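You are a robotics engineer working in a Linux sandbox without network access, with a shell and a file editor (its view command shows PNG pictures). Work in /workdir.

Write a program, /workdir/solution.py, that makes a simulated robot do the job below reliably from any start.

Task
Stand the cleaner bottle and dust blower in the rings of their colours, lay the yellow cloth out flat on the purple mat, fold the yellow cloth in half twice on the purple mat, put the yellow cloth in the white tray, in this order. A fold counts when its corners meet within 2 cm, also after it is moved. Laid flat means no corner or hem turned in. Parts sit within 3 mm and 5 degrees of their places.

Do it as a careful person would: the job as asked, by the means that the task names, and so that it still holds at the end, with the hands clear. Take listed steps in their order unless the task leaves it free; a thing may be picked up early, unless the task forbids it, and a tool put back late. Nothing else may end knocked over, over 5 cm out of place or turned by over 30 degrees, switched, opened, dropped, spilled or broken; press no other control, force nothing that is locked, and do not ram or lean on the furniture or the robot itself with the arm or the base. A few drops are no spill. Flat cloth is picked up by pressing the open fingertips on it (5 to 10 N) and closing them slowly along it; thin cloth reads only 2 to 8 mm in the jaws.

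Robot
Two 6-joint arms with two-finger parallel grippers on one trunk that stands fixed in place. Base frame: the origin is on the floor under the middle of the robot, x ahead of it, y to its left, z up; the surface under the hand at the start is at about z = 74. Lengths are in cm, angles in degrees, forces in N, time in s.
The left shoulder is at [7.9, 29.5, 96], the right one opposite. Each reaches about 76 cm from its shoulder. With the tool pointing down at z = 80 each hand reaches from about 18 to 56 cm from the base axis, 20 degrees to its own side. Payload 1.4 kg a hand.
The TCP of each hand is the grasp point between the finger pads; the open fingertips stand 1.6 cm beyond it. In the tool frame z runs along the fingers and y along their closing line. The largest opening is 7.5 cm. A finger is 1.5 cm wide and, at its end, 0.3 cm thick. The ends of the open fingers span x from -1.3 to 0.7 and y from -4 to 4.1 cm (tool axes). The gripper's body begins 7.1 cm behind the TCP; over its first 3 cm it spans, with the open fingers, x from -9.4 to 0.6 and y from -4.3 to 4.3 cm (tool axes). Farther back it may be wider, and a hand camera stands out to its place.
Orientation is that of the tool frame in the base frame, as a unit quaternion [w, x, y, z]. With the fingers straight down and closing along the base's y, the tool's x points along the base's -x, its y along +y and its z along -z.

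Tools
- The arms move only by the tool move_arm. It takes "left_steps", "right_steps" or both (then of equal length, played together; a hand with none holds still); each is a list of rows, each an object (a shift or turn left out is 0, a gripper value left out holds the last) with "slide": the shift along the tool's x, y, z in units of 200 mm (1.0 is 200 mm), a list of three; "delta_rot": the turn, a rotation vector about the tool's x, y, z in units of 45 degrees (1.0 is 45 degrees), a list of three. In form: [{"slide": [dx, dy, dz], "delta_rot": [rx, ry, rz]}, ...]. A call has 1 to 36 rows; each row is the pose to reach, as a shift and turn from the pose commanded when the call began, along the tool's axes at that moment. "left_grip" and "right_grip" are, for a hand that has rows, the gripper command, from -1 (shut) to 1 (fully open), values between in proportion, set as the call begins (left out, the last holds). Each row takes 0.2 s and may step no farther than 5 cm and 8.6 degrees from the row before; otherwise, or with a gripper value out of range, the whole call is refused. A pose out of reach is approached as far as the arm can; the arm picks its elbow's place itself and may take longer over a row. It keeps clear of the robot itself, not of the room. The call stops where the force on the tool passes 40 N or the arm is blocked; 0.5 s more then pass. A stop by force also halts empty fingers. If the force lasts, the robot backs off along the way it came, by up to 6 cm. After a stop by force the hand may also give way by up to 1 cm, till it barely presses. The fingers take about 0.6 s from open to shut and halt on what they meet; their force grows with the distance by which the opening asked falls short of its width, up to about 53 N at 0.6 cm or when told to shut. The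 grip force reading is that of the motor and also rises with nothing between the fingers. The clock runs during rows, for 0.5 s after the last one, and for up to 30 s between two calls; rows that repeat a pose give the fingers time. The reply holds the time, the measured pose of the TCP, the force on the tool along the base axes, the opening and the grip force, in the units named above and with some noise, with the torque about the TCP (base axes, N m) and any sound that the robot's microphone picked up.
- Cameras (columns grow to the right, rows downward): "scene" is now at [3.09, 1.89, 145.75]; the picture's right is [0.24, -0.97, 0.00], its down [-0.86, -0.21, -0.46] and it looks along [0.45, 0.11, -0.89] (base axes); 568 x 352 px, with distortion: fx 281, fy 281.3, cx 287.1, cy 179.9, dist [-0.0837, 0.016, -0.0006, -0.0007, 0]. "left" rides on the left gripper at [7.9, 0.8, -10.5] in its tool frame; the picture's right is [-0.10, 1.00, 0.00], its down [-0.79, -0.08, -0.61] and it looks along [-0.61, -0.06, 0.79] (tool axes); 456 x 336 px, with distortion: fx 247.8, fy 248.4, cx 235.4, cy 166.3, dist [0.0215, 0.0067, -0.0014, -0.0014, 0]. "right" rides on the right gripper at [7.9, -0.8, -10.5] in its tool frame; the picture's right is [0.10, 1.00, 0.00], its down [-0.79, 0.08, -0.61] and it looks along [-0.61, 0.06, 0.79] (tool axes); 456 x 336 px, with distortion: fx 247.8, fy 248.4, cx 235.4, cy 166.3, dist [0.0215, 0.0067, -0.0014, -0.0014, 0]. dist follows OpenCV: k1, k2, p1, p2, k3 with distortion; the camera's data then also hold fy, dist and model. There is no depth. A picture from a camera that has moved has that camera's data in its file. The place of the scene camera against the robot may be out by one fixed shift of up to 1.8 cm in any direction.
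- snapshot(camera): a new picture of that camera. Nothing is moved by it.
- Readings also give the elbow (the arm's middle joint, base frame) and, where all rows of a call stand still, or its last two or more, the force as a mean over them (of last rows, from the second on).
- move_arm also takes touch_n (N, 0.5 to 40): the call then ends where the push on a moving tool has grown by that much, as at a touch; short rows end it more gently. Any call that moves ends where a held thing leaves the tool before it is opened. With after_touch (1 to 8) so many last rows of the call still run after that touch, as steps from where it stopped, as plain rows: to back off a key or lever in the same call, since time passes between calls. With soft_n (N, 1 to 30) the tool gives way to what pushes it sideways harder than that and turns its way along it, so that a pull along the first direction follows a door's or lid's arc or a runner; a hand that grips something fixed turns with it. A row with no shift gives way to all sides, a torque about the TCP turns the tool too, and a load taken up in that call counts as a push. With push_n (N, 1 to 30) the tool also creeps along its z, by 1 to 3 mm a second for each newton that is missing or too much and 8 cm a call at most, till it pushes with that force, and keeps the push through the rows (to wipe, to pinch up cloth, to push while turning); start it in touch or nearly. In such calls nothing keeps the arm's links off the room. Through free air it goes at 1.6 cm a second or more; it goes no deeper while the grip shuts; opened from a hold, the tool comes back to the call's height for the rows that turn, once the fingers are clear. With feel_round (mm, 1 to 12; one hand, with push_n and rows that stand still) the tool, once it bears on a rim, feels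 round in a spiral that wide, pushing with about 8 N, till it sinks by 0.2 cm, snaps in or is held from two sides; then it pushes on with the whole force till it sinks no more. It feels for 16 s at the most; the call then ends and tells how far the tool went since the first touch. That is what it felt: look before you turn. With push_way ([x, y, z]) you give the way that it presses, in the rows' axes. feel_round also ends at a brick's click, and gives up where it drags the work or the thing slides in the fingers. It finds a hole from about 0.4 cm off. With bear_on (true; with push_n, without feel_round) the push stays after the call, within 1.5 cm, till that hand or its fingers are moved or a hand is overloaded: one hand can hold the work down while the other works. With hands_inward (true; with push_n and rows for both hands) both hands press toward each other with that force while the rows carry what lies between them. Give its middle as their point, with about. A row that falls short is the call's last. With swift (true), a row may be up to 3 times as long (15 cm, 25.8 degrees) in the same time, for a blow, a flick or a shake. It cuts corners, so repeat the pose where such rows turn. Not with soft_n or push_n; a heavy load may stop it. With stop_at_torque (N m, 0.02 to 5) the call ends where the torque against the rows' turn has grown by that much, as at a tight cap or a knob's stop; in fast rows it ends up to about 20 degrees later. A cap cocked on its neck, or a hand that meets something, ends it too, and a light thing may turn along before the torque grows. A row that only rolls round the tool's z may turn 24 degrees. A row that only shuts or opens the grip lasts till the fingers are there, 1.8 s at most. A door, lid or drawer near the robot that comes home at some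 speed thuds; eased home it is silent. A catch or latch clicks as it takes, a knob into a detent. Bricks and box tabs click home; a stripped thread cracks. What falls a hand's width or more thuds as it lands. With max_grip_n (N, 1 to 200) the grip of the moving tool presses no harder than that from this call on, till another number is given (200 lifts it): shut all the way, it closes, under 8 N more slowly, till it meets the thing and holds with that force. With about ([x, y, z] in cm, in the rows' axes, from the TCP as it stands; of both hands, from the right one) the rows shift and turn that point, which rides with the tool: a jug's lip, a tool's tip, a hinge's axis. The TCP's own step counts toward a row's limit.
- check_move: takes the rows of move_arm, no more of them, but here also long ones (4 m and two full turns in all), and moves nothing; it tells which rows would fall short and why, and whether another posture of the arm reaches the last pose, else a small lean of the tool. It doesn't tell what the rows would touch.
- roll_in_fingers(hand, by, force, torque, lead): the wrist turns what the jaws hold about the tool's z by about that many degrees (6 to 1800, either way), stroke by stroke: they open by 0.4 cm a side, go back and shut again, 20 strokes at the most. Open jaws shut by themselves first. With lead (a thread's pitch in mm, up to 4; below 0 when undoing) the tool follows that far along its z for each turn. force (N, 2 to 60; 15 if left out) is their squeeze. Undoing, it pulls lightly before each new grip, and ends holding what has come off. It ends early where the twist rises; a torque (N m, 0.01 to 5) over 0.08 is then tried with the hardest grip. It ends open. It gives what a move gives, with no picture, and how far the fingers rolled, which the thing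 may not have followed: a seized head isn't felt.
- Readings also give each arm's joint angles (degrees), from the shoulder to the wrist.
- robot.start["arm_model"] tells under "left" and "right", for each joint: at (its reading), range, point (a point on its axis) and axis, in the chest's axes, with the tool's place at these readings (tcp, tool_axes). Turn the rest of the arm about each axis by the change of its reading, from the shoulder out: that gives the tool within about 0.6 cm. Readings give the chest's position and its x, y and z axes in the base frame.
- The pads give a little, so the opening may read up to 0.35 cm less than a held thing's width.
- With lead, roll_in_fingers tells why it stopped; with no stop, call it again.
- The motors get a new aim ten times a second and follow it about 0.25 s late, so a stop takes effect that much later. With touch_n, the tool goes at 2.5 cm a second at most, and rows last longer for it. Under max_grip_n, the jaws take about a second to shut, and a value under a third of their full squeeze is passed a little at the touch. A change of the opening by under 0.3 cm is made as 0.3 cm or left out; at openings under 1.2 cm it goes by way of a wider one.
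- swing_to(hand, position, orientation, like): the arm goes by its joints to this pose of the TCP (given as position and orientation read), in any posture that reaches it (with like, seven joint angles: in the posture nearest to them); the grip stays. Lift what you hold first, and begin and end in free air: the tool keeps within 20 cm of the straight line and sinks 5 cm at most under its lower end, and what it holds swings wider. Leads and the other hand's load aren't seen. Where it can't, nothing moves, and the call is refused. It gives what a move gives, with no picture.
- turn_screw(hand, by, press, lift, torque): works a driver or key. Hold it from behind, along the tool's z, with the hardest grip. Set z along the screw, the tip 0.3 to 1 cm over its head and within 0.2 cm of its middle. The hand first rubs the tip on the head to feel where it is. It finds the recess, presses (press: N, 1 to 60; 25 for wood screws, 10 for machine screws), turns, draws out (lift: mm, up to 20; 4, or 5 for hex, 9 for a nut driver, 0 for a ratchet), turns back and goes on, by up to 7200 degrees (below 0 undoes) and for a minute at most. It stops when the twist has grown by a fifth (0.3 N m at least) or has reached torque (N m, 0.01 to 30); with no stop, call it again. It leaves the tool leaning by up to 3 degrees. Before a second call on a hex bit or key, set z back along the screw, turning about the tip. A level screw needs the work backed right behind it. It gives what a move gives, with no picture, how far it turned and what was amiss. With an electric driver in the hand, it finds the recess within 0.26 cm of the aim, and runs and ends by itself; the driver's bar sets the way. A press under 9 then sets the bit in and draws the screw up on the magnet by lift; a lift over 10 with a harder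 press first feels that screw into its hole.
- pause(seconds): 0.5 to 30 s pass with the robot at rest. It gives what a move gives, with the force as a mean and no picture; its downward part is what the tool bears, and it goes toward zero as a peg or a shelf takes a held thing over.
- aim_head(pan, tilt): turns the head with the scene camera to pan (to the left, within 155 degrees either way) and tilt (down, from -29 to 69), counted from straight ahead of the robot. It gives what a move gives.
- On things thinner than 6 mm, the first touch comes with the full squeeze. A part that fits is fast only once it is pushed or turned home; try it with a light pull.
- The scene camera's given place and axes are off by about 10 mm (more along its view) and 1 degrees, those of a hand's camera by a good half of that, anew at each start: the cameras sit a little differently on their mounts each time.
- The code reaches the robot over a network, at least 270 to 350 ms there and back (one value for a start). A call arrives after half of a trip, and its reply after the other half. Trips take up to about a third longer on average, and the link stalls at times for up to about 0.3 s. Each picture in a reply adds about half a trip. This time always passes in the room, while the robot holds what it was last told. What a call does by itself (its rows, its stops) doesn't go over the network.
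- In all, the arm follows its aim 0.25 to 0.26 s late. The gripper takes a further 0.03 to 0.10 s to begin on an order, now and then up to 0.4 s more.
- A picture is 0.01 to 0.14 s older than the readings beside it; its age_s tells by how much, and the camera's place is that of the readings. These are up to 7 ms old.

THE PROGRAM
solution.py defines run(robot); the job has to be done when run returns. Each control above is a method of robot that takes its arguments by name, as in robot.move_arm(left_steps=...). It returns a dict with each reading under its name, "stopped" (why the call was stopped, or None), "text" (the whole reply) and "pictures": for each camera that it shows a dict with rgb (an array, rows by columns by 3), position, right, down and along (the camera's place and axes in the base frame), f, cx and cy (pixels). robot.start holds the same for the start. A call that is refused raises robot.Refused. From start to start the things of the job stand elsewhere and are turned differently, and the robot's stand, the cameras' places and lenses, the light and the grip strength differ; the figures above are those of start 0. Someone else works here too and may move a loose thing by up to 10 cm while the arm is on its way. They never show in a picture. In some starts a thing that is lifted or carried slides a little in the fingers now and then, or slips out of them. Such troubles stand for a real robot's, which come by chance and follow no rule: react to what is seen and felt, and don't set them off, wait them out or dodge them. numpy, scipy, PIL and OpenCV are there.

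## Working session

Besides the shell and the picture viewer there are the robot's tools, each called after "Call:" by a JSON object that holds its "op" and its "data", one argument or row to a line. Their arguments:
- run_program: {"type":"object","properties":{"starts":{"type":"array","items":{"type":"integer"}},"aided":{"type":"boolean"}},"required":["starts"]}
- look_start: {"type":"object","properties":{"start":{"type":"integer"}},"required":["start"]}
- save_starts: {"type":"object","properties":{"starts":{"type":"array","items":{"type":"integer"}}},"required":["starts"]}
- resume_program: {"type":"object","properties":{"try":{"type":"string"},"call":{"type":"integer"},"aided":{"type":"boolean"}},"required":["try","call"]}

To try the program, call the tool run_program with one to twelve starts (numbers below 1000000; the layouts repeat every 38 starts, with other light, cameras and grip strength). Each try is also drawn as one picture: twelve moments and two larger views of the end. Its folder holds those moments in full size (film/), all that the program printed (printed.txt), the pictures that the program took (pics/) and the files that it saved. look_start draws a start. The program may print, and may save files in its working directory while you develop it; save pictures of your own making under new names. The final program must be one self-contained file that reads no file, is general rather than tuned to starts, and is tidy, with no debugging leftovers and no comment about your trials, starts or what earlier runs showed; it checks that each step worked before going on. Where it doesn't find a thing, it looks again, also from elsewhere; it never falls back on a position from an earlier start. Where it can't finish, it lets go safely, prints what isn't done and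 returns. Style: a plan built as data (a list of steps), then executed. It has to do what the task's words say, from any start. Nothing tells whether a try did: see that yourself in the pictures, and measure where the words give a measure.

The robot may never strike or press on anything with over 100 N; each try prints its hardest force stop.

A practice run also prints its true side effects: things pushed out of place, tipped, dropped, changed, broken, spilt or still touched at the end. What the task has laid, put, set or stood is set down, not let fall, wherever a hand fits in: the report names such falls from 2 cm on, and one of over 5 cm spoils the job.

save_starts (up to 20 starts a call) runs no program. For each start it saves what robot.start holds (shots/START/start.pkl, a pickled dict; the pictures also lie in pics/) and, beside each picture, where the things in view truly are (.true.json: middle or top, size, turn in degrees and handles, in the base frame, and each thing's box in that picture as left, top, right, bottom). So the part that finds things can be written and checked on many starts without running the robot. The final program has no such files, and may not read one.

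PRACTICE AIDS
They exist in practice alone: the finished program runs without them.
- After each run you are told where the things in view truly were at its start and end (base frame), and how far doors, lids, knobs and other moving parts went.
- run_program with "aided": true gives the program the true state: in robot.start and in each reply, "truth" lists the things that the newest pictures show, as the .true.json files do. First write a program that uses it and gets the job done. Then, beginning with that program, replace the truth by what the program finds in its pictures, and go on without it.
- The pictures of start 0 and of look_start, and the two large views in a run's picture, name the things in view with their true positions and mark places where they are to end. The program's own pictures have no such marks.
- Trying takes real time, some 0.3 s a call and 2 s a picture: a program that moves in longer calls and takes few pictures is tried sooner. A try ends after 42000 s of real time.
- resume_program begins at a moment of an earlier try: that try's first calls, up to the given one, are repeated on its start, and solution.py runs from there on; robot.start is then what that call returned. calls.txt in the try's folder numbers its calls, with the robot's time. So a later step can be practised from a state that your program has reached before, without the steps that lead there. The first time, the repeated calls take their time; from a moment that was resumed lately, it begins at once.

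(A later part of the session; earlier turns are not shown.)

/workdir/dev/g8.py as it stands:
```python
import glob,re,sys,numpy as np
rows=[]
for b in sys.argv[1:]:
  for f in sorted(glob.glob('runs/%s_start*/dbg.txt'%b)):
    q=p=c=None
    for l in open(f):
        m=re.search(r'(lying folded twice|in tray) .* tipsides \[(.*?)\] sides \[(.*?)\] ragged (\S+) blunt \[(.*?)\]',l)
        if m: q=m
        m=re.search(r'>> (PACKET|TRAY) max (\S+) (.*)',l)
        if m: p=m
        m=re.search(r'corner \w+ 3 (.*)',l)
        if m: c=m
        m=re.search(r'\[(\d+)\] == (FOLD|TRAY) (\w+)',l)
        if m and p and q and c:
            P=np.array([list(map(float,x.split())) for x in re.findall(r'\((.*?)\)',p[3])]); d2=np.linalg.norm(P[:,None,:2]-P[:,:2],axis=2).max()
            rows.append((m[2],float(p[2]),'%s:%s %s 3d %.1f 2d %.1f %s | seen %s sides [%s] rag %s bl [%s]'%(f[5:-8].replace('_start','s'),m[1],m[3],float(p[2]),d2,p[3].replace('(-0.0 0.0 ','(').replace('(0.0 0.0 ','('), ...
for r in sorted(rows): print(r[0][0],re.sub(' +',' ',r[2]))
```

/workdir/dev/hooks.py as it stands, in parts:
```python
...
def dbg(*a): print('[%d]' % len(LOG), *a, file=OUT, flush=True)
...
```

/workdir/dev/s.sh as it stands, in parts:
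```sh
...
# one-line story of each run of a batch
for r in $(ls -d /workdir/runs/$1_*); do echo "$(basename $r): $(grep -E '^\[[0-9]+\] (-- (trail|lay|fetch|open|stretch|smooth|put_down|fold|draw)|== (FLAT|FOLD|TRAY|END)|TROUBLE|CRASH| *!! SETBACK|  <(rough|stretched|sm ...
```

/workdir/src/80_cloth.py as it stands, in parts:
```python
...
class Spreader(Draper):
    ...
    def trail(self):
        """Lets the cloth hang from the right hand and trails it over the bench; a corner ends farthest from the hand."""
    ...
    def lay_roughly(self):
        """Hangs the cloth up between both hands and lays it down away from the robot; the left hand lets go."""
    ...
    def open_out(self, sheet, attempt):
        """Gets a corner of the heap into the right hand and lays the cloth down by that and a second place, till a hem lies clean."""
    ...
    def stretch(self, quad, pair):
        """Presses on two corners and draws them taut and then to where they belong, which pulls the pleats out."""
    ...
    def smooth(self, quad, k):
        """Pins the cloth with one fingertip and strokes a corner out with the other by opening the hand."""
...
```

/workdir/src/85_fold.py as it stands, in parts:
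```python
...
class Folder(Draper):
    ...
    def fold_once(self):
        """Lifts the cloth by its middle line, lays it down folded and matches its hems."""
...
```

Call:
{"op": "run_program", "data": {
  "starts": [13,26,27,29,30,31,32,33,34,35,36,37],
  "aided": true
}}

```text
start 13: the program ran to its end; ended at 1360 s after 535 calls; force stops 0; side effects: none; picture: runs/153_start13/film.png
truly, at the start (base frame, cm): blue screen cleaner bottle middle [42.1, 4.7, 81.2], turned -74.0 degrees; red dust blower middle [52.4, 14.5, 80.4], turned 80.0 degrees; yellow cloth middle [39.1, -29.8, 75.9], its own corners [[33.8, -26.7, 74.1], [32.7, -36.9, 74.1], [44.0, -30.2, 74.1], [38.2, -20.1, 74.1]], 26% lying open; purple mat top [54.6, 8.6, 74.0], turned -90.0 degrees; white tray top [36.8, 46.9, 74.4], turned -90.0 degrees; white tray middle [40.6, 46.9, 75.8], turned -90.0 degrees
truly, at the end (base frame, cm): blue screen cleaner bottle middle [52.9, 52.0, 81.6], turned -15.0 degrees; red dust blower middle [53.0, 42.1, 80.8], turned 112.0 degrees; yellow cloth middle [45.7, -21.5, 75.3], its own corners [[38.9, -9.3, 75.5], [47.8, -15.6, 74.1], [39.1, -17.6, 77.6], [36.3, -17.8, 75.2]], 25% lying open; purple mat top [54.6, 8.6, 74.0], turned -90.0 degrees; white tray top [36.8, 46.9, 74.4], turned -90.0 degrees; white tray middle [40.6, 46.9, 75.8], turned -90.0 degrees; disk holder middle [37.6, 74.8, 75.6], turned -90.0 degrees
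Stopped: time cap. Not done: lay the yellow cloth flat on the mat; fold the yellow cloth in half; fold the yellow cloth in half again; put the yellow cloth in the tray.

start 26: the program ran to its end; ended at 1406 s after 590 calls; force stops 0; side effects: none; picture: runs/153_start26/film.png
truly, at the start (base frame, cm): blue screen cleaner bottle middle [41.1, 13.7, 81.2], turned 32.0 degrees; red dust blower middle [36.0, 1.8, 80.4], turned 76.0 degrees; yellow cloth middle [40.5, -34.7, 76.0], its own corners [[34.8, -32.2, 74.1], [34.5, -43.1, 74.8], [50.9, -31.7, 74.1], [38.1, -26.8, 74.1]], 25% lying open; purple mat top [49.6, 3.6, 74.0], turned -90.0 degrees; white tray top [31.8, 41.9, 74.4], turned -90.0 degrees; white tray middle [35.6, 41.9, 75.8], turned -90.0 degrees
truly, at the end (base frame, cm): blue screen cleaner bottle middle [47.9, 46.9, 81.6], turned 79.0 degrees; red dust blower middle [47.9, 37.0, 80.8], turned 127.0 degrees; yellow cloth middle [44.8, -26.2, 75.6], its own corners [[45.0, -29.4, 74.1], [39.7, -11.2, 74.1], [48.9, -27.7, 74.1], [47.2, -14.2, 74.1]], 22% lying open; purple mat top [49.6, 3.6, 74.0], turned -90.0 degrees; white tray top [31.8, 41.9, 74.4], turned -90.0 degrees; white tray middle [35.6, 41.9, 75.8], turned -90.0 degrees; red-taped hard disk middle [32.6, 69.8, 79.6], turned -90.0 degrees; disk holder middle [32.6, 69.8, 75.6], turned -90.0 degrees
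Once more, since the yellow cloth does not lie folded twice on the mat: lay the yellow cloth flat on the mat.
Stopped: time cap. Not done: lay the yellow cloth flat on the mat; fold the yellow cloth in half; fold the yellow cloth in half again; put the yellow cloth in the tray.

start 27: the program ran to its end; ended at 1562 s after 660 calls; force stops 0; side effects: none; picture: runs/153_start27/film.png
truly, at the start (base frame, cm): blue screen cleaner bottle middle [44.3, -2.3, 81.2], turned 140.0 degrees; red dust blower middle [59.8, -0.9, 80.4], turned 164.0 degrees; yellow cloth middle [48.4, -41.1, 75.7], its own corners [[43.8, -37.1, 74.1], [41.4, -48.6, 74.2], [58.0, -40.8, 74.1], [48.2, -34.5, 74.1]], 27% lying open; purple mat top [54.6, -6.4, 74.0], turned -90.0 degrees; white tray top [36.8, 31.9, 74.4], turned -90.0 degrees; red-taped hard disk middle [37.6, 59.8, 79.6], turned -90.0 degrees; white tray middle [40.6, 31.9, 75.8], turned -90.0 degrees; disk holder middle [37.6, 59.8, 75.6], turned -90.0 degrees; hard disk middle [37.6, 73.2, 80.4], turned -90.0 degrees; blue hold-down bar middle [37.6, 79.8, 86.1], turned -90.0 degrees; disk dock middle [37.6, 79.8, 80.7], turned -90.0 degrees
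truly, at the end (base frame, cm): blue screen cleaner bottle middle [53.0, 36.9, 81.6], turned -169.0 degrees; red dust blower middle [53.1, 26.8, 80.8], turned -139.0 degrees; yellow cloth middle [50.5, -5.9, 74.4], its own corners [[31.8, -20.8, 74.1], [63.2, -23.0, 74.7], [57.2, 7.6, 74.3], [38.2, 13.4, 74.1]], 81% lying open; purple mat top [54.6, -6.4, 74.0], turned -90.0 degrees; white tray top [36.8, 31.9, 74.4], turned -90.0 degrees; red-taped hard disk middle [37.6, 59.8, 79.6], turned -90.0 degrees; white tray middle [40.6, 31.9, 75.8], turned -90.0 degrees; disk holder middle [37.6, 59.8, 75.6], turned -90.0 degrees
Once more, since the corners of the yellow cloth do not meet: lay the yellow cloth flat on the mat.
Stopped: time cap. Not done: lay the yellow cloth flat on the mat; fold the yellow cloth in half; fold the yellow cloth in half again; put the yellow cloth in the tray.

start 29: the program ran to its end; ended at 1508 s after 675 calls; force stops 0; side effects: none; picture: runs/153_start29/film.png
truly, at the start (base frame, cm): blue screen cleaner bottle middle [32.9, 4.7, 81.2], turned -147.0 degrees; red dust blower middle [34.7, 12.7, 80.4], turned 177.0 degrees; yellow cloth middle [46.1, -38.2, 76.1], its own corners [[44.4, -33.8, 74.1], [36.7, -37.9, 74.5], [49.3, -43.1, 74.7], [50.0, -32.0, 75.2]], 22% lying open; purple mat top [49.6, -1.4, 74.0], turned -90.0 degrees; white tray top [31.8, 36.9, 74.4], turned -90.0 degrees; white tray middle [35.6, 36.9, 75.8], turned -90.0 degrees
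truly, at the end (base frame, cm): blue screen cleaner bottle middle [48.0, 41.9, 81.6], turned -45.0 degrees; red dust blower middle [48.0, 32.0, 80.8], turned -148.0 degrees; yellow cloth middle [55.9, 7.9, 74.9], its own corners [[62.0, -15.1, 75.7], [43.7, 10.8, 75.5], [43.9, 11.9, 75.4], [59.7, 13.1, 75.9]], 33% lying open; purple mat top [49.6, -1.4, 74.0], turned -90.0 degrees; white tray top [31.8, 36.9, 74.4], turned -90.0 degrees; white tray middle [35.6, 36.9, 75.8], turned -90.0 degrees; red-taped hard disk middle [32.6, 64.8, 79.6], turned -90.0 degrees; disk holder middle [32.6, 64.8, 75.6], turned -90.0 degrees
Once more, since the corners of the yellow cloth do not meet: lay the yellow cloth flat on the mat.
Once more, since the corners of the yellow cloth do not meet: lay the yellow cloth flat on the mat.
Stopped: time cap. Not done: lay the yellow cloth flat on the mat; fold the yellow cloth in half; fold the yellow cloth in half again; put the yellow cloth in the tray.

start 30: the program ran to its end; ended at 1398 s after 573 calls; force stops 0; side effects: none; picture: runs/153_start30/film.png
truly, at the start (base frame, cm): blue screen cleaner bottle middle [55.0, -0.1, 81.2], turned -155.0 degrees; red dust blower middle [35.8, -9.2, 80.4], turned -31.0 degrees; yellow cloth middle [49.3, -45.5, 75.9], its own corners [[44.4, -42.4, 74.1], [43.2, -53.0, 74.2], [59.3, -44.5, 74.1], [49.0, -36.8, 74.1]], 25% lying open; purple mat top [54.6, -6.4, 74.0], turned -90.0 degrees; white tray top [36.8, 31.9, 74.4], turned -90.0 degrees; red-taped hard disk middle [37.6, 59.8, 79.6], turned -90.0 degrees; white tray middle [40.6, 31.9, 75.8], turned -90.0 degrees; disk holder middle [37.6, 59.8, 75.6], turned -90.0 degrees; hard disk middle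 [37.6, 73.2, 80.4], turned -90.0 degrees; hard disk middle [37.6, 77.0, 80.4], turned -90.0 degrees; blue hold-down bar middle [37.6, 79.8, 86.1], turned -90.0 degrees
truly, at the end (base frame, cm): blue screen cleaner bottle middle [53.2, 36.9, 81.6], turned -115.0 degrees; red dust blower middle [53.1, 26.9, 80.8], turned 20.0 degrees; yellow cloth middle [51.5, -7.6, 74.6], its own corners [[56.8, 9.1, 74.4], [36.0, 7.0, 75.3], [41.0, -8.4, 74.5], [57.3, -23.6, 74.1]], 60% lying open; purple mat top [54.6, -6.4, 74.0], turned -90.0 degrees; white tray top [36.8, 31.9, 74.4], turned -90.0 degrees; red-taped hard disk middle [37.6, 59.8, 79.6], turned -90.0 degrees; white tray middle [40.6, 31.9, 75.8], turned -90.0 degrees; disk holder middle [37.6, 59.8, 75.6], turned -90.0 degrees
Once more, since the corners of the yellow cloth do not meet: lay the yellow cloth flat on the mat.
Stopped: time cap. Not done: lay the yellow cloth flat on the mat; fold the yellow cloth in half; fold the yellow cloth in half again; put the yellow cloth in the tray.

start 31: the program ran to its end; ended at 1414 s after 613 calls; force stops 0; side effects: none; picture: runs/153_start31/film.png
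truly, at the start (base frame, cm): blue screen cleaner bottle middle [29.3, 14.3, 81.2], turned 52.0 degrees; red dust blower middle [46.0, -9.2, 80.4], turned -175.0 degrees; yellow cloth middle [39.2, -39.1, 75.9], its own corners [[34.5, -34.9, 74.1], [31.8, -45.1, 74.1], [45.7, -38.0, 74.1], [38.4, -31.4, 74.6]], 24% lying open; purple mat top [49.6, -1.4, 74.0], turned -90.0 degrees; white tray top [31.8, 36.9, 74.4], turned -90.0 degrees; white tray middle [35.6, 36.9, 75.8], turned -90.0 degrees
truly, at the end (base frame, cm): blue screen cleaner bottle middle [48.1, 41.8, 81.6], turned 134.0 degrees; red dust blower middle [48.1, 31.8, 80.8], turned -97.0 degrees; yellow cloth middle [57.1, -1.7, 74.8], its own corners [[46.4, -14.2, 74.5], [59.2, -16.2, 74.1], [54.1, 14.2, 74.4], [59.3, 16.3, 74.1]], 31% lying open; purple mat top [49.6, -1.4, 74.0], turned -90.0 degrees; white tray top [31.8, 36.9, 74.4], turned -90.0 degrees; white tray middle [35.6, 36.9, 75.8], turned -90.0 degrees; red-taped hard disk middle [32.6, 64.8, 79.6], turned -90.0 degrees; disk holder middle [32.6, 64.8, 75.6], turned -90.0 degrees
Once more, since the corners of the yellow cloth do not meet: lay the yellow cloth flat on the mat.
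Stopped: time cap. Not done: lay the yellow cloth flat on the mat; fold the yellow cloth in half; fold the yellow cloth in half again; put the yellow cloth in the tray.

start 32: the program ran to its end; ended at 1489 s after 617 calls; force stops 0; side effects: none; picture: runs/153_start32/film.png
truly, at the start (base frame, cm): blue screen cleaner bottle middle [41.9, 12.4, 81.2], turned -11.0 degrees; red dust blower middle [50.7, 27.4, 80.4], turned 75.0 degrees; yellow cloth middle [44.9, -28.9, 75.7], its own corners [[41.2, -24.0, 74.1], [37.3, -34.4, 74.1], [53.4, -29.7, 74.1], [49.4, -20.4, 74.1]], 25% lying open; purple mat top [49.6, 8.6, 74.0], turned -90.0 degrees; white tray top [31.8, 46.9, 74.4], turned -90.0 degrees; white tray middle [35.6, 46.9, 75.8], turned -90.0 degrees; red-taped hard disk middle [32.6, 74.8, 79.6], turned -90.0 degrees; disk holder middle [32.6, 74.8, 75.6], turned -90.0 degrees
truly, at the end (base frame, cm): blue screen cleaner bottle middle [48.0, 52.0, 81.6], turned 42.0 degrees; red dust blower middle [47.8, 41.8, 80.8], turned 109.0 degrees; yellow cloth middle [32.5, 47.8, 74.8], its own corners [[24.5, 39.0, 74.6], [24.3, 39.6, 76.1], [24.5, 39.3, 74.5], [25.9, 40.4, 75.3]], 25% lying open; purple mat top [49.6, 8.6, 74.0], turned -90.0 degrees; white tray top [31.8, 46.9, 74.4], turned -90.0 degrees; white tray middle [35.6, 46.9, 75.8], turned -90.0 degrees; disk holder middle [32.6, 74.8, 75.6], turned -90.0 degrees

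start 33: the program ran to its end; ended at 1935 s after 893 calls; force stops 0; side effects: none; picture: runs/153_start33/film.png
truly, at the start (base frame, cm): blue screen cleaner bottle middle [54.7, 12.6, 81.2], turned -10.0 degrees; red dust blower middle [58.0, 0.6, 80.4], turned -56.0 degrees; yellow cloth middle [38.0, -28.6, 75.8], its own corners [[34.9, -22.9, 74.1], [28.3, -30.8, 74.4], [42.4, -33.6, 74.1], [43.0, -21.7, 74.1]], 24% lying open; purple mat top [54.6, 8.6, 74.0], turned -90.0 degrees; white tray top [36.8, 46.9, 74.4], turned -90.0 degrees; white tray middle [40.6, 46.9, 75.8], turned -90.0 degrees
truly, at the end (base frame, cm): blue screen cleaner bottle middle [53.0, 51.9, 81.6], turned 35.0 degrees; red dust blower middle [53.1, 41.8, 80.8], turned -14.0 degrees; yellow cloth middle [49.2, 1.6, 74.5], its own corners [[53.9, -9.2, 74.5], [53.6, -9.8, 74.1], [56.5, -8.0, 74.1], [54.6, -8.1, 74.6]], 28% lying open; purple mat top [54.6, 8.6, 74.0], turned -90.0 degrees; white tray top [36.8, 46.9, 74.4], turned -90.0 degrees; white tray middle [40.6, 46.9, 75.8], turned -90.0 degrees; disk holder middle [37.6, 74.8, 75.6], turned -90.0 degrees
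Once more, since the corners of the yellow cloth do not meet: lay the yellow cloth flat on the mat.
Once more, since the corners of the yellow cloth do not meet: lay the yellow cloth flat on the mat.
Once more, since the corners of the yellow cloth do not meet: lay the yellow cloth flat on the mat.
Stopped: time cap. Not done: lay the yellow cloth flat on the mat; fold the yellow cloth in half; fold the yellow cloth in half again; put the yellow cloth in the tray.

start 34: the program ran to its end; ended at 1417 s after 584 calls; force stops 0; side effects: none; picture: runs/153_start34/film.png
truly, at the start (base frame, cm): blue screen cleaner bottle middle [40.5, 5.3, 81.2], turned 10.0 degrees; red dust blower middle [51.0, -4.6, 80.4], turned -152.0 degrees; yellow cloth middle [43.6, -36.0, 75.8], its own corners [[37.7, -33.3, 74.1], [38.3, -43.9, 74.2], [51.7, -34.0, 74.1], [43.3, -26.7, 74.1]], 27% lying open; purple mat top [54.6, -1.4, 74.0], turned -90.0 degrees; white tray top [36.8, 36.9, 74.4], turned -90.0 degrees; white tray middle [40.6, 36.9, 75.8], turned -90.0 degrees; red-taped hard disk middle [37.6, 64.8, 79.6], turned -90.0 degrees; disk holder middle [37.6, 64.8, 75.6], turned -90.0 degrees; hard disk middle [37.6, 78.2, 80.4], turned -90.0 degrees; blue hold-down bar middle [37.6, 84.8, 86.1], turned -90.0 degrees
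truly, at the end (base frame, cm): blue screen cleaner bottle middle [52.9, 42.0, 81.6], turned 59.0 degrees; red dust blower middle [53.0, 31.8, 80.8], turned -82.0 degrees; yellow cloth middle [53.1, -3.8, 74.8], its own corners [[57.5, 17.8, 74.9], [47.4, 2.1, 74.4], [65.0, -23.0, 76.2], [35.6, -7.7, 76.1]], 52% lying open; purple mat top [54.6, -1.4, 74.0], turned -90.0 degrees; white tray top [36.8, 36.9, 74.4], turned -90.0 degrees; white tray middle [40.6, 36.9, 75.8], turned -90.0 degrees; red-taped hard disk middle [37.6, 64.8, 79.6], turned -90.0 degrees; disk holder middle [37.6, 64.8, 75.6], turned -90.0 degrees
Once more, since the corners of the yellow cloth do not meet: lay the yellow cloth flat on the mat.
Stopped: time cap. Not done: lay the yellow cloth flat on the mat; fold the yellow cloth in half; fold the yellow cloth in half again; put the yellow cloth in the tray.

start 35: the program ran to its end; ended at 1380 s after 580 calls; force stops 0; side effects: none; picture: runs/153_start35/film.png
truly, at the start (base frame, cm): blue screen cleaner bottle middle [52.4, 9.3, 81.2], turned -15.0 degrees; red dust blower middle [35.1, 18.1, 80.4], turned -107.0 degrees; yellow cloth middle [39.3, -31.7, 75.9], its own corners [[35.3, -27.1, 74.1], [30.4, -36.8, 75.2], [48.9, -32.6, 74.1], [40.7, -22.7, 74.1]], 25% lying open; purple mat top [54.6, 3.6, 74.0], turned -90.0 degrees; white tray top [36.8, 41.9, 74.4], turned -90.0 degrees; white tray middle [40.6, 41.9, 75.8], turned -90.0 degrees
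truly, at the end (base frame, cm): blue screen cleaner bottle middle [52.9, 46.8, 81.6], turned 29.0 degrees; red dust blower middle [52.9, 36.9, 80.8], turned -45.0 degrees; yellow cloth middle [38.5, -11.1, 74.9], its own corners [[46.3, -36.0, 74.6], [39.3, -9.1, 74.1], [32.7, 10.9, 75.2], [43.3, -6.2, 74.1]], 36% lying open; purple mat top [54.6, 3.6, 74.0], turned -90.0 degrees; white tray top [36.8, 41.9, 74.4], turned -90.0 degrees; white tray middle [40.6, 41.9, 75.8], turned -90.0 degrees; red-taped hard disk middle [37.6, 69.8, 79.6], turned -90.0 degrees; disk holder middle [37.6, 69.8, 75.6], turned -90.0 degrees
Once more, since the yellow cloth does not lie folded twice on the mat: lay the yellow cloth flat on the mat.
Stopped: time cap. Not done: lay the yellow cloth flat on the mat; fold the yellow cloth in half; fold the yellow cloth in half again; put the yellow cloth in the tray.

start 36: the program ran to its end; ended at 1693 s after 812 calls; force stops 0; side effects: none; picture: runs/153_start36/film.png
truly, at the start (base frame, cm): blue screen cleaner bottle middle [29.0, 14.8, 81.2], turned -113.0 degrees; red dust blower middle [52.7, 18.8, 80.4], turned 74.0 degrees; yellow cloth middle [48.3, -34.0, 75.9], its own corners [[44.5, -29.8, 74.1], [38.5, -37.7, 74.3], [54.0, -37.0, 74.5], [50.2, -27.2, 74.2]], 24% lying open; purple mat top [49.6, 3.6, 74.0], turned -90.0 degrees; white tray top [31.8, 41.9, 74.4], turned -90.0 degrees; white tray middle [35.6, 41.9, 75.8], turned -90.0 degrees; red-taped hard disk middle [32.6, 69.8, 79.6], turned -90.0 degrees; disk holder middle [32.6, 69.8, 75.6], turned -90.0 degrees; hard disk middle [32.6, 83.2, 80.4], turned -90.0 degrees; blue hold-down bar middle [32.6, 89.8, 86.1],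 turned -90.0 degrees
truly, at the end (base frame, cm): blue screen cleaner bottle middle [47.9, 46.9, 81.6], turned -44.0 degrees; red dust blower middle [47.8, 36.9, 80.8], turned 128.0 degrees; yellow cloth middle [41.5, -17.4, 75.2], its own corners [[39.3, 0.0, 74.3], [40.7, -27.0, 74.1], [39.4, -20.2, 74.2], [39.4, 1.6, 75.0]], 35% lying open; purple mat top [49.6, 3.6, 74.0], turned -90.0 degrees; white tray top [31.8, 41.9, 74.4], turned -90.0 degrees; white tray middle [35.6, 41.9, 75.8], turned -90.0 degrees; red-taped hard disk middle [32.6, 69.8, 79.6], turned -90.0 degrees; disk holder middle [32.6, 69.8, 75.6], turned -90.0 degrees
Once more, since the corners of the yellow cloth do not meet: lay the yellow cloth flat on the mat.
Once more, since the yellow cloth does not lie folded twice on the mat: lay the yellow cloth flat on the mat.
Stopped: time cap. Not done: lay the yellow cloth flat on the mat; fold the yellow cloth in half; fold the yellow cloth in half again; put the yellow cloth in the tray.

start 37: the program ran to its end; ended at 1424 s after 585 calls; force stops 0; side effects: none; picture: runs/153_start37/film.png
truly, at the start (base frame, cm): blue screen cleaner bottle middle [42.9, 22.1, 81.2], turned -81.0 degrees; red dust blower middle [43.2, 4.7, 80.4], turned -9.0 degrees; yellow cloth middle [46.4, -30.4, 75.8], its own corners [[41.0, -27.7, 74.1], [39.0, -37.5, 74.5], [54.9, -29.3, 74.1], [47.2, -20.0, 74.1]], 29% lying open; purple mat top [54.6, 8.6, 74.0], turned -90.0 degrees; white tray top [36.8, 46.9, 74.4], turned -90.0 degrees; white tray middle [40.6, 46.9, 75.8], turned -90.0 degrees; red-taped hard disk middle [37.6, 74.8, 79.6], turned -90.0 degrees; disk holder middle [37.6, 74.8, 75.6], turned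 -90.0 degrees; hard disk middle [37.6, 88.2, 80.4], turned -90.0 degrees
truly, at the end (base frame, cm): blue screen cleaner bottle middle [52.9, 51.8, 81.6], turned -43.0 degrees; red dust blower middle [52.8, 42.0, 80.8], turned 40.0 degrees; yellow cloth middle [47.6, 1.4, 74.5], its own corners [[52.7, -9.4, 75.0], [50.9, -8.3, 74.8], [52.4, -9.3, 74.1], [52.3, -9.4, 74.8]], 26% lying open; purple mat top [54.6, 8.6, 74.0], turned -90.0 degrees; white tray top [36.7, 46.9, 74.4], turned -90.0 degrees; white tray middle [40.6, 46.9, 75.8], turned -90.0 degrees
Once more, since the corners of the yellow cloth do not meet: lay the yellow cloth flat on the mat.
Stopped: time cap. Not done: lay the yellow cloth flat on the mat; fold the yellow cloth in half; fold the yellow cloth in half again; put the yellow cloth in the tray.
```

```bash
cd /workdir && python dev/g8.py 153 && for d in runs/153_start*; do echo "== $d"; grep -h "== FLAT\|== ATTEMPT\|>> PACKET\|>> TRAY\|SETBACK\|>> pinched right\|layers right" $d/dbg.txt | grep -v "do not meet" | uniq -f1 | sed -E 's/ t=[0-9]+ open/ open/; s/\((\S+) (\S+) (\S+)\) \((\S+) (\S+) (\S+)\) \((\S+) (\S+) (\S+)\) \((\S+) (\S+) (\S+)\) sides/z \3 \6 \9 sides/' | cut -c1-125; done
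```

```text
F 153s33:567 BAD 3d 1.8 2d 1.8 (0.2) (1.5 -0.1 0.3) (1.7 0.5 0.7) (0.9 0.4 0.8) | seen [0.8 1.25] 1.48 sides [17.3 18. 18.5 17.7] rag 0.6 bl [0.3 0.8 0.8 0.5]
F 153s29:284 BAD 3d 1.9 2d 1.8 (0.1) (0.8 0.5 0.1) (-0.2 1.8 0.2) (-0.9 0.2 0.9) | seen [2.6 2.1] 3.34 sides [18.1 17.5 17.7 19.2] rag 0.9 bl [1.4 0.4 0.6 0.9]
F 153s37:582 BAD 3d 2.1 2d 2.1 (0.1) (-0.1 0.1 0.8) (0.3 0.0 1.0) (-1.7 -0.6 0.8) | seen [2.5 1.75] 3.05 sides [17.9 17.4 18.6 18.2] rag 0.6 bl [0.4 0.6 1. 0.3]
F 153s32:593 ok 3d 2.2 2d 2.2 (0.1) (-0.6 -1.7 1.0) (0.5 0.2 0.5) (-0.5 0.2 2.0) | seen [0.5 1.8] 1.87 sides [17.6 17.4 18.5 17.9] rag 0.5 bl [0.6 0.1 0.5 0.5]
F 153s31:348 BAD 3d 2.8 2d 2.6 (0.1) (-2.4 0.0 0.8) (-1.4 0.4 1.2) (-2.6 -0.1 1.1) | seen [2.9 2.65] 3.93 sides [17.6 17.7 17.9 19.5] rag 1.0 bl [0.7 0.5 0.9 1.6]
F 153s33:369 BAD 3d 2.8 2d 2.8 (0.1) (2.6 -0.9 0.3) (-0.2 -0.9 0.6) (0.2 -1.1 0.9) | seen [1.45 2.8 ] 3.15 sides [17.9 17.5 20.1 18.4] rag 1.0 bl [0.6 0.6 0.9 1.4]
F 153s34:351 BAD 3d 3.2 2d 3.0 (0.1) (1.0 0.0 0.5) (-0.5 1.3 0.2) (-1.9 0.9 1.4) | seen [1.1 3.15] 3.34 sides [16.8 17.4 19.2 18.9] rag 1.0 bl [0.6 1. 1.4 1.4]
F 153s33:890 BAD 3d 3.4 2d 3.4 (0.6) (1.8 -0.6 0.1) (-0.5 1.9 0.1) (-0.4 1.2 0.5) | seen [1.1 2.45] 2.69 sides [16.9 17.9 19.1 19.4] rag 1.5 bl [0.3 0.8 0.7 2.2]
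F 153s30:458 BAD 3d 3.6 2d 3.5 (0.1) (2.7 1.7 0.1) (2.9 1.9 1.0) (1.4 1.9 1.0) | seen [0.5 1.8] 1.87 sides [17.9 17.5 18.9 17.8] rag 0.8 bl [0.1 0.4 1.2 0.3]
F 153s36:436 BAD 3d 4.4 2d 4.5 (0.1) (-0.2 1.7 0.1) (0.6 1.3 0.6) (-3.8 0.3 0.6) | seen [1.75 2.85] 3.34 sides [17.7 17.6 18.7 17.9] rag 1.3 bl [1. 1.8 1.6 0.7]
F 153s29:571 BAD 3d 4.6 2d 4.5 (0.1) (1.1 2.8 0.3) (-1.6 4.2 0.1) (-2.5 3.4 1.9) | seen [2.05 3.7 ] 4.23 sides [18. 18.4 18.8 19.1] rag 1.3 bl [0.2 0.8 0.5 1.6]
F 153s27:389 BAD 3d 5.4 2d 5.4 (0.1) (2.2 1.3 0.1) (0.5 5.4 0.1) (0.9 0.4 0.5) | seen [0.3 0.35] 0.46 sides [18.2 17.4 18. 20.5] rag 1.2 bl [1.1 1.7 1. 1.5]
T 153s32:616 ok 3d 2.1 2d 2.0 (0.5) (-1.1 -1.4 1.3) (0.3 0.0 0.6) (-0.3 0.2 2.1) | seen [0.5 1.35] 1.44 sides [18.2 17.8 18.3 17.6] rag 0.4 bl [0.6 0.5 0.6 0.4]
== runs/153_start13
[146] == ATTEMPT t=261 wall 271 used 0.02
== runs/153_start26
[95] == ATTEMPT t=163 wall 154 used 0.01
[280] == FLAT t=631 open 0.98 top 1.2 z 0.7 0.1 0.5 sides [35.4 35.  33.9 35. ]
[396]    layers right gap 0.88 h 1.54
[397] >> pinched right L [2.14 1.04] R [0.43 0.11] lens T 30.8 B 29.8 z [0.2 0.1 0.9 0.4]
[405]   !! SETBACK the yellow cloth does not lie folded twice on the mat lying<lying<lying<fold_twice
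[405] >> PACKET max 24.14 (-0.0 0.0 0.9) (6.8 -18.8 0.1) (10.1 -14.9 0.1) (-0.8 4.1 0.7)
[405] == ATTEMPT t=874 wall 2896 used 0.08
== runs/153_start27
[98] == ATTEMPT t=166 wall 163 used 0.01
[261] == FLAT t=560 open 0.98 top 1.2 z 0.1 0.1 0.4 sides [34.9 34.5 35.2 35.3]
[378]    layers right gap 0.23 h 2.14
[379] >> pinched right L [-0.37 -0.63] R [ 2.24 -0.9 ] lens T 30.3 B 29.9 z [0.5 1.4 0.1 0.1]
[387] >> PACKET max 5.38 (-0.0 0.0 0.1) (2.2 1.3 0.1) (0.5 5.4 0.1) (0.9 0.4 0.5)
[392] == ATTEMPT t=829 wall 2577 used 0.07
[553]   !! SETBACK the hands do not get at the yellow cloth hover<stretch<g<g
== runs/153_start29
[89] == ATTEMPT t=153 wall 144 used 0.01
[197] == FLAT t=406 open 0.99 top 0.9 z 0.7 0.1 0.1 sides [35.2 35.5 35.  35.2]
[273]    layers right gap 0.29 h 1.64
[274] >> pinched right L [0.39 0.32] R [0.72 0.07] lens T 30.6 B 30.3 z [0.4 0.3 0.3 0.1]
[282] >> PACKET max 1.85 (-0.0 0.0 0.1) (0.8 0.5 0.1) (-0.2 1.8 0.2) (-0.9 0.2 0.9)
[287] == ATTEMPT t=589 wall 1932 used 0.06
[466] == FLAT t=1008 open 0.99 top 1.2 z 0.2 0.9 1.2 sides [34.9 35.3 34.3 34.5]
[560]    layers right gap 0.26 h 1.34
[561] >> pinched right L [ 2.04 -0.55] R [1.07 0.32] lens T 30.3 B 31.1 z [1.5 0.5 1.7 0.1]
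[569] >> PACKET max 4.57 (-0.0 0.0 0.1) (1.1 2.8 0.3) (-1.6 4.2 0.1) (-2.5 3.4 1.9)
[574] == ATTEMPT t=1224 wall 4011 used 0.11
== runs/153_start30
[92] == ATTEMPT t=161 wall 152 used 0.01
[176]   !! SETBACK the yellow cloth did not come along carry<g<trail<g
[351] == FLAT t=853 open 0.99 top 1.1 z 0.2 0.1 0.1 sides [35.4 35.4 34.6 34.2]
[447]    layers right gap 0.29 h 1.96
[448] >> pinched right L [ 1.82 -1.33] R [0.57 0.1 ] lens T 30.6 B 32.0 z [1.3 0.5 0.4 0.3]
[456] >> PACKET max 3.59 (-0.0 0.0 0.1) (2.7 1.7 0.1) (2.9 1.9 1.0) (1.4 1.9 1.0)
[461] == ATTEMPT t=1082 wall 4017 used 0.11
[504]   !! SETBACK the yellow cloth did not come along carry<g<trail<g
== runs/153_start31
[102] == ATTEMPT t=173 wall 171 used 0.01
[211] == FLAT t=465 open 0.99 top 2.2 z 0.1 0.1 0.8 sides [35.4 34.7 34.4 34.9]
[337]    layers right gap 0.27 h 1.42
[338] >> pinched right L [-0.74  2.16] R [0.66 1.02] lens T 29.3 B 28.1 z [1.1 0.1 0.3 0.1]
[346] >> PACKET max 2.81 (-0.0 0.0 0.1) (-2.4 0.0 0.8) (-1.4 0.4 1.2) (-2.6 -0.1 1.1)
[351] == ATTEMPT t=734 wall 2528 used 0.07
[483]   !! SETBACK the hands do not get at the yellow cloth hover<stretch<g<g
== runs/153_start32
[98] == ATTEMPT t=163 wall 159 used 0.01
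[225]   !! SETBACK the yellow cloth did not come along carry<g<trail<g
[476] == FLAT t=1203 open 0.98 top 1.9 z 1.7 0.5 0.5 sides [34.5 35.2 33.6 32.9]
[582]    layers right gap 0.16 h 1.68
[583] >> pinched right L [-0.69  1.56] R [ 1.2  -0.51] lens T 31.7 B 29.6 z [1.  0.1 0.9 0.1]
[591] >> PACKET max 2.22 (-0.0 0.0 0.1) (-0.6 -1.7 1.0) (0.5 0.2 0.5) (-0.5 0.2 2.0)
[614] >> TRAY max 2.10 (-0.0 0.0 0.5) (-1.1 -1.4 1.3) (0.3 0.0 0.6) (-0.3 0.2 2.1)
== runs/153_start33
[102] == ATTEMPT t=166 wall 167 used 0.01
[246] == FLAT t=510 open 0.99 top 0.8 z 0.4 0.2 0.3 sides [35.6 35.4 35.3 35.5]
[358]    layers right gap 0.26 h 1.68
[359] >> pinched right L [ 0.76 -0.39] R [ 1.01 -0.97] lens T 31.8 B 31.2 z [0.8 0.1 0.7 0.2]
[367] >> PACKET max 2.81 (-0.0 0.0 0.1) (2.6 -0.9 0.3) (-0.2 -0.9 0.6) (0.2 -1.1 0.9)
[372] == ATTEMPT t=763 wall 2493 used 0.07
[477] == FLAT t=1014 open 0.99 top 0.8 z 0.1 0.3 0.1 sides [35.4 35.2 35.3 35.7]
[556]    layers right gap 0.26 h 1.65
[557] >> pinched right L [ 0.35 -0.36] R [ 0.99 -0.29] lens T 32.0 B 32.1 z [0.8 0.1 0.3 0.4]
[565] >> PACKET max 1.82 (-0.0 0.0 0.2) (1.5 -0.1 0.3) (1.7 0.5 0.7) (0.9 0.4 0.8)
[570] == ATTEMPT t=1200 wall 3998 used 0.11
[768] == FLAT t=1680 open 0.99 top 0.9 z 0.1 0.6 0.1 sides [35.5 35.4 34.9 35.7]
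[879]    layers right gap 0.26 h 1.69
[880] >> pinched right L [-0.17 -0.61] R [ 0.83 -0.2 ] lens T 30.9 B 31.3 z [0.5 0.7 0.3 0.1]
[888] >> PACKET max 3.41 (-0.0 0.0 0.6) (1.8 -0.6 0.1) (-0.5 1.9 0.1) (-0.4 1.2 0.5)
[893] == ATTEMPT t=1934 wall 5786 used 0.17
== runs/153_start34
[102] == ATTEMPT t=178 wall 171 used 0.01
[236] == FLAT t=503 open 0.98 top 0.8 z 0.5 0.8 0.5 sides [35.2 35.5 35.4 34.9]
[340]    layers right gap 0.36 h 1.97
[341] >> pinched right L [-0.17 -0.27] R [1.17 0.32] lens T 30.0 B 30.5 z [0.6 0.1 1.2 0.1]
[349] >> PACKET max 3.23 (-0.0 0.0 0.1) (1.0 0.0 0.5) (-0.5 1.3 0.2) (-1.9 0.9 1.4)
[354] == ATTEMPT t=750 wall 2371 used 0.07
[479]   !! SETBACK the hands do not get at the yellow cloth hover<stretch<g<g
== runs/153_start35
[92] == ATTEMPT t=157 wall 154 used 0.01
[211] == FLAT t=430 open 1.00 top 0.8 z 0.5 0.1 0.1 sides [35.4 35.6 35.5 35. ]
[306]    layers right gap 0.29 h 1.92
[307] >> pinched right L [1.36 1.04] R [-0.28  0.43] lens T 29.6 B 28.9 z [0.2 0.2 0.4 0.1]
[315]   !! SETBACK the yellow cloth does not lie folded twice on the mat lying<lying<lying<fold_twice
[315] >> PACKET max 5.99 (-0.0 0.0 0.1) (-0.1 1.9 0.1) (-2.0 5.4 0.1) (-2.4 5.5 0.5)
[315] == ATTEMPT t=637 wall 2078 used 0.06
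== runs/153_start36
[172] == ATTEMPT t=277 wall 305 used 0.02
[263] == FLAT t=515 open 0.99 top 0.7 z 0.5 0.1 0.1 sides [35.2 35.3 34.1 33.8]
[425]    layers right gap 0.29 h 1.29
[426] >> pinched right L [0.69 1.03] R [2.68 1.22] lens T 29.0 B 29.2 z [0.3 0.2 0.3 0.1]
[434] >> PACKET max 4.43 (-0.0 0.0 0.1) (-0.2 1.7 0.1) (0.6 1.3 0.6) (-3.8 0.3 0.6)
[439] == ATTEMPT t=854 wall 2493 used 0.07
[568] == FLAT t=1148 open 0.99 top 1.5 z 0.9 1.1 0.1 sides [34.6 34.9 34.8 34.4]
[735]    layers right gap 0.67 h 1.40
[736] >> pinched right L [ 1.57 -2.19] R [-0.29  0.41] lens T 29.6 B 32.1 z [2.  0.1 0.6 0.1]
[744]   !! SETBACK the yellow cloth does not lie folded twice on the mat lying<lying<lying<fold_twice
[744] >> PACKET max 21.84 (-0.0 0.0 0.1) (-1.3 -20.4 0.5) (4.4 -21.4 1.0) (1.0 -1.1 0.4)
[744] == ATTEMPT t=1503 wall 4452 used 0.13
== runs/153_start37
[101] == ATTEMPT t=170 wall 168 used 0.01
[476] == FLAT t=1200 open 0.97 top 2.0 z 0.8 0.1 0.6 sides [34.8 34.6 34.2 32.9]
[571]    layers right gap 0.31 h 1.52
[572] >> pinched right L [1.76 1.63] R [0.52 2.02] lens T 28.7 B 29.0 z [0.5 0.1 0.5 0.6]
[580] >> PACKET max 2.12 (-0.0 0.0 0.1) (-0.1 0.1 0.8) (0.3 0.0 1.0) (-1.7 -0.6 0.8)
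[585] == ATTEMPT t=1424 wall 5233 used 0.15
```

```bash
cd /workdir && cat > dev/seq.sh <<'E'
#!/bin/bash
for d in /workdir/runs/$1_start*; do echo -n "s${d##*start}: "; grep -h "^\[[0-9]*\] -- \(trail\|lay\|open_out\|stretch\|smooth\|fetch\|fold_once\)\|flat?\|SETBACK" $d/dbg.txt | sed -E 's/^\[([0-9]+)\] +(-- )?//; s/flat\? (True|False) share 0?([0-9.]+).*/\2/; s/^trail.*/t/; s/^lay_roughly.*/r/; s/^open_out.*t=/O@/; s/^lay \(-1.*False.*/L-/; s/^lay \(1.*False.*/L+/; s/^lay \(.*True.*/Lf/; s/^stretch.*done.*/s/; s/^smooth.*done.*/m/; s/.*NOT REACHED.*/x/; s/^fold_once.*t=/FOLD@/; s/^!! SETBACK.*/!/' | tr '\n' ' '; echo; done
E
bash dev/seq.sh 153
```

```text
s13: .26 O@269 t t r r t r t r r t r .51 O@664 t t r .62 L+ s .36 O@906 t t t r t r r .78 L+ s .46 O@1282 t .25 
s26: .25 O@171 t t t t r r .87 L- s .80 s .77 s .99 FOLD@631 ! .39 O@874 t t r t r r t r r t t r .37 O@1326 t .23 
s27: .26 O@175 t t t r .77 L- s .77 s .88 s .96 s .99 FOLD@560 ! .26 O@829 t t r r t r t t r .78 L- ! .55 O@1279 t t t t r r .83 .83 
s29: .22 O@160 t t r .79 L- s .98 s 1.00 FOLD@406 ! .26 O@589 t t t t r .79 L- s .98 s .99 s 1.00 m 1.00 FOLD@1008 ! .27 O@1224 t t t t r t r .33 
s30: .21 O@169 t t t t t ! .16 O@410 t t r r t r r .83 L- s .67 s .73 s 1.00 FOLD@853 ! .26 O@1082 t r t t ! .15 O@1214 t t r r .61 
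s31: .24 O@182 t t r t r .91 L- s 1.01 FOLD@465 ! .26 O@734 t t t r .72 L- s .75 L- ! .36 O@1092 t t t r .75 L+ s .35 O@1379 .33 
s32: .25 O@171 t t r r t r t t r .35 O@509 t ! .16 O@544 t ! .14 O@574 t t t t r t r t r t r t t r .76 L- s .98 s 1.00 FOLD@1203 
s33: .24 O@174 t t r r .86 L- s .61 s .62 s 1.01 FOLD@510 ! .27 O@763 t t r .84 L- s .98 s 1.00 FOLD@1014 ! .25 O@1200 t t t r r .91 L- s .74 L+ s .78 s .96 s 1.00 FOLD@1680 ! 
s34: .27 O@186 t t r .92 L- s .84 s .88 s 1.00 FOLD@503 ! .26 O@750 t t r r t r r .81 L- ! .51 O@1121 t t r t r t r r .53 .53 
s35: .24 O@165 t t r .91 L- s .93 s 1.01 FOLD@430 ! .26 O@637 t t t r r r .84 L+ s .58 O@984 t t r t r t t r t r t .34 
s36: .24 O@285 t t r .68 L- s .99 FOLD@515 ! .25 O@854 t t r .80 L- s .88 s .94 s .99 FOLD@1148 ! .33 O@1503 t t t .34 
s37: .30 O@179 t t r r t r .58 O@419 t t r r t r r r t r .46 O@811 t t t t r .65 L- s .98 s .99 m .98 FOLD@1200 ! 
```

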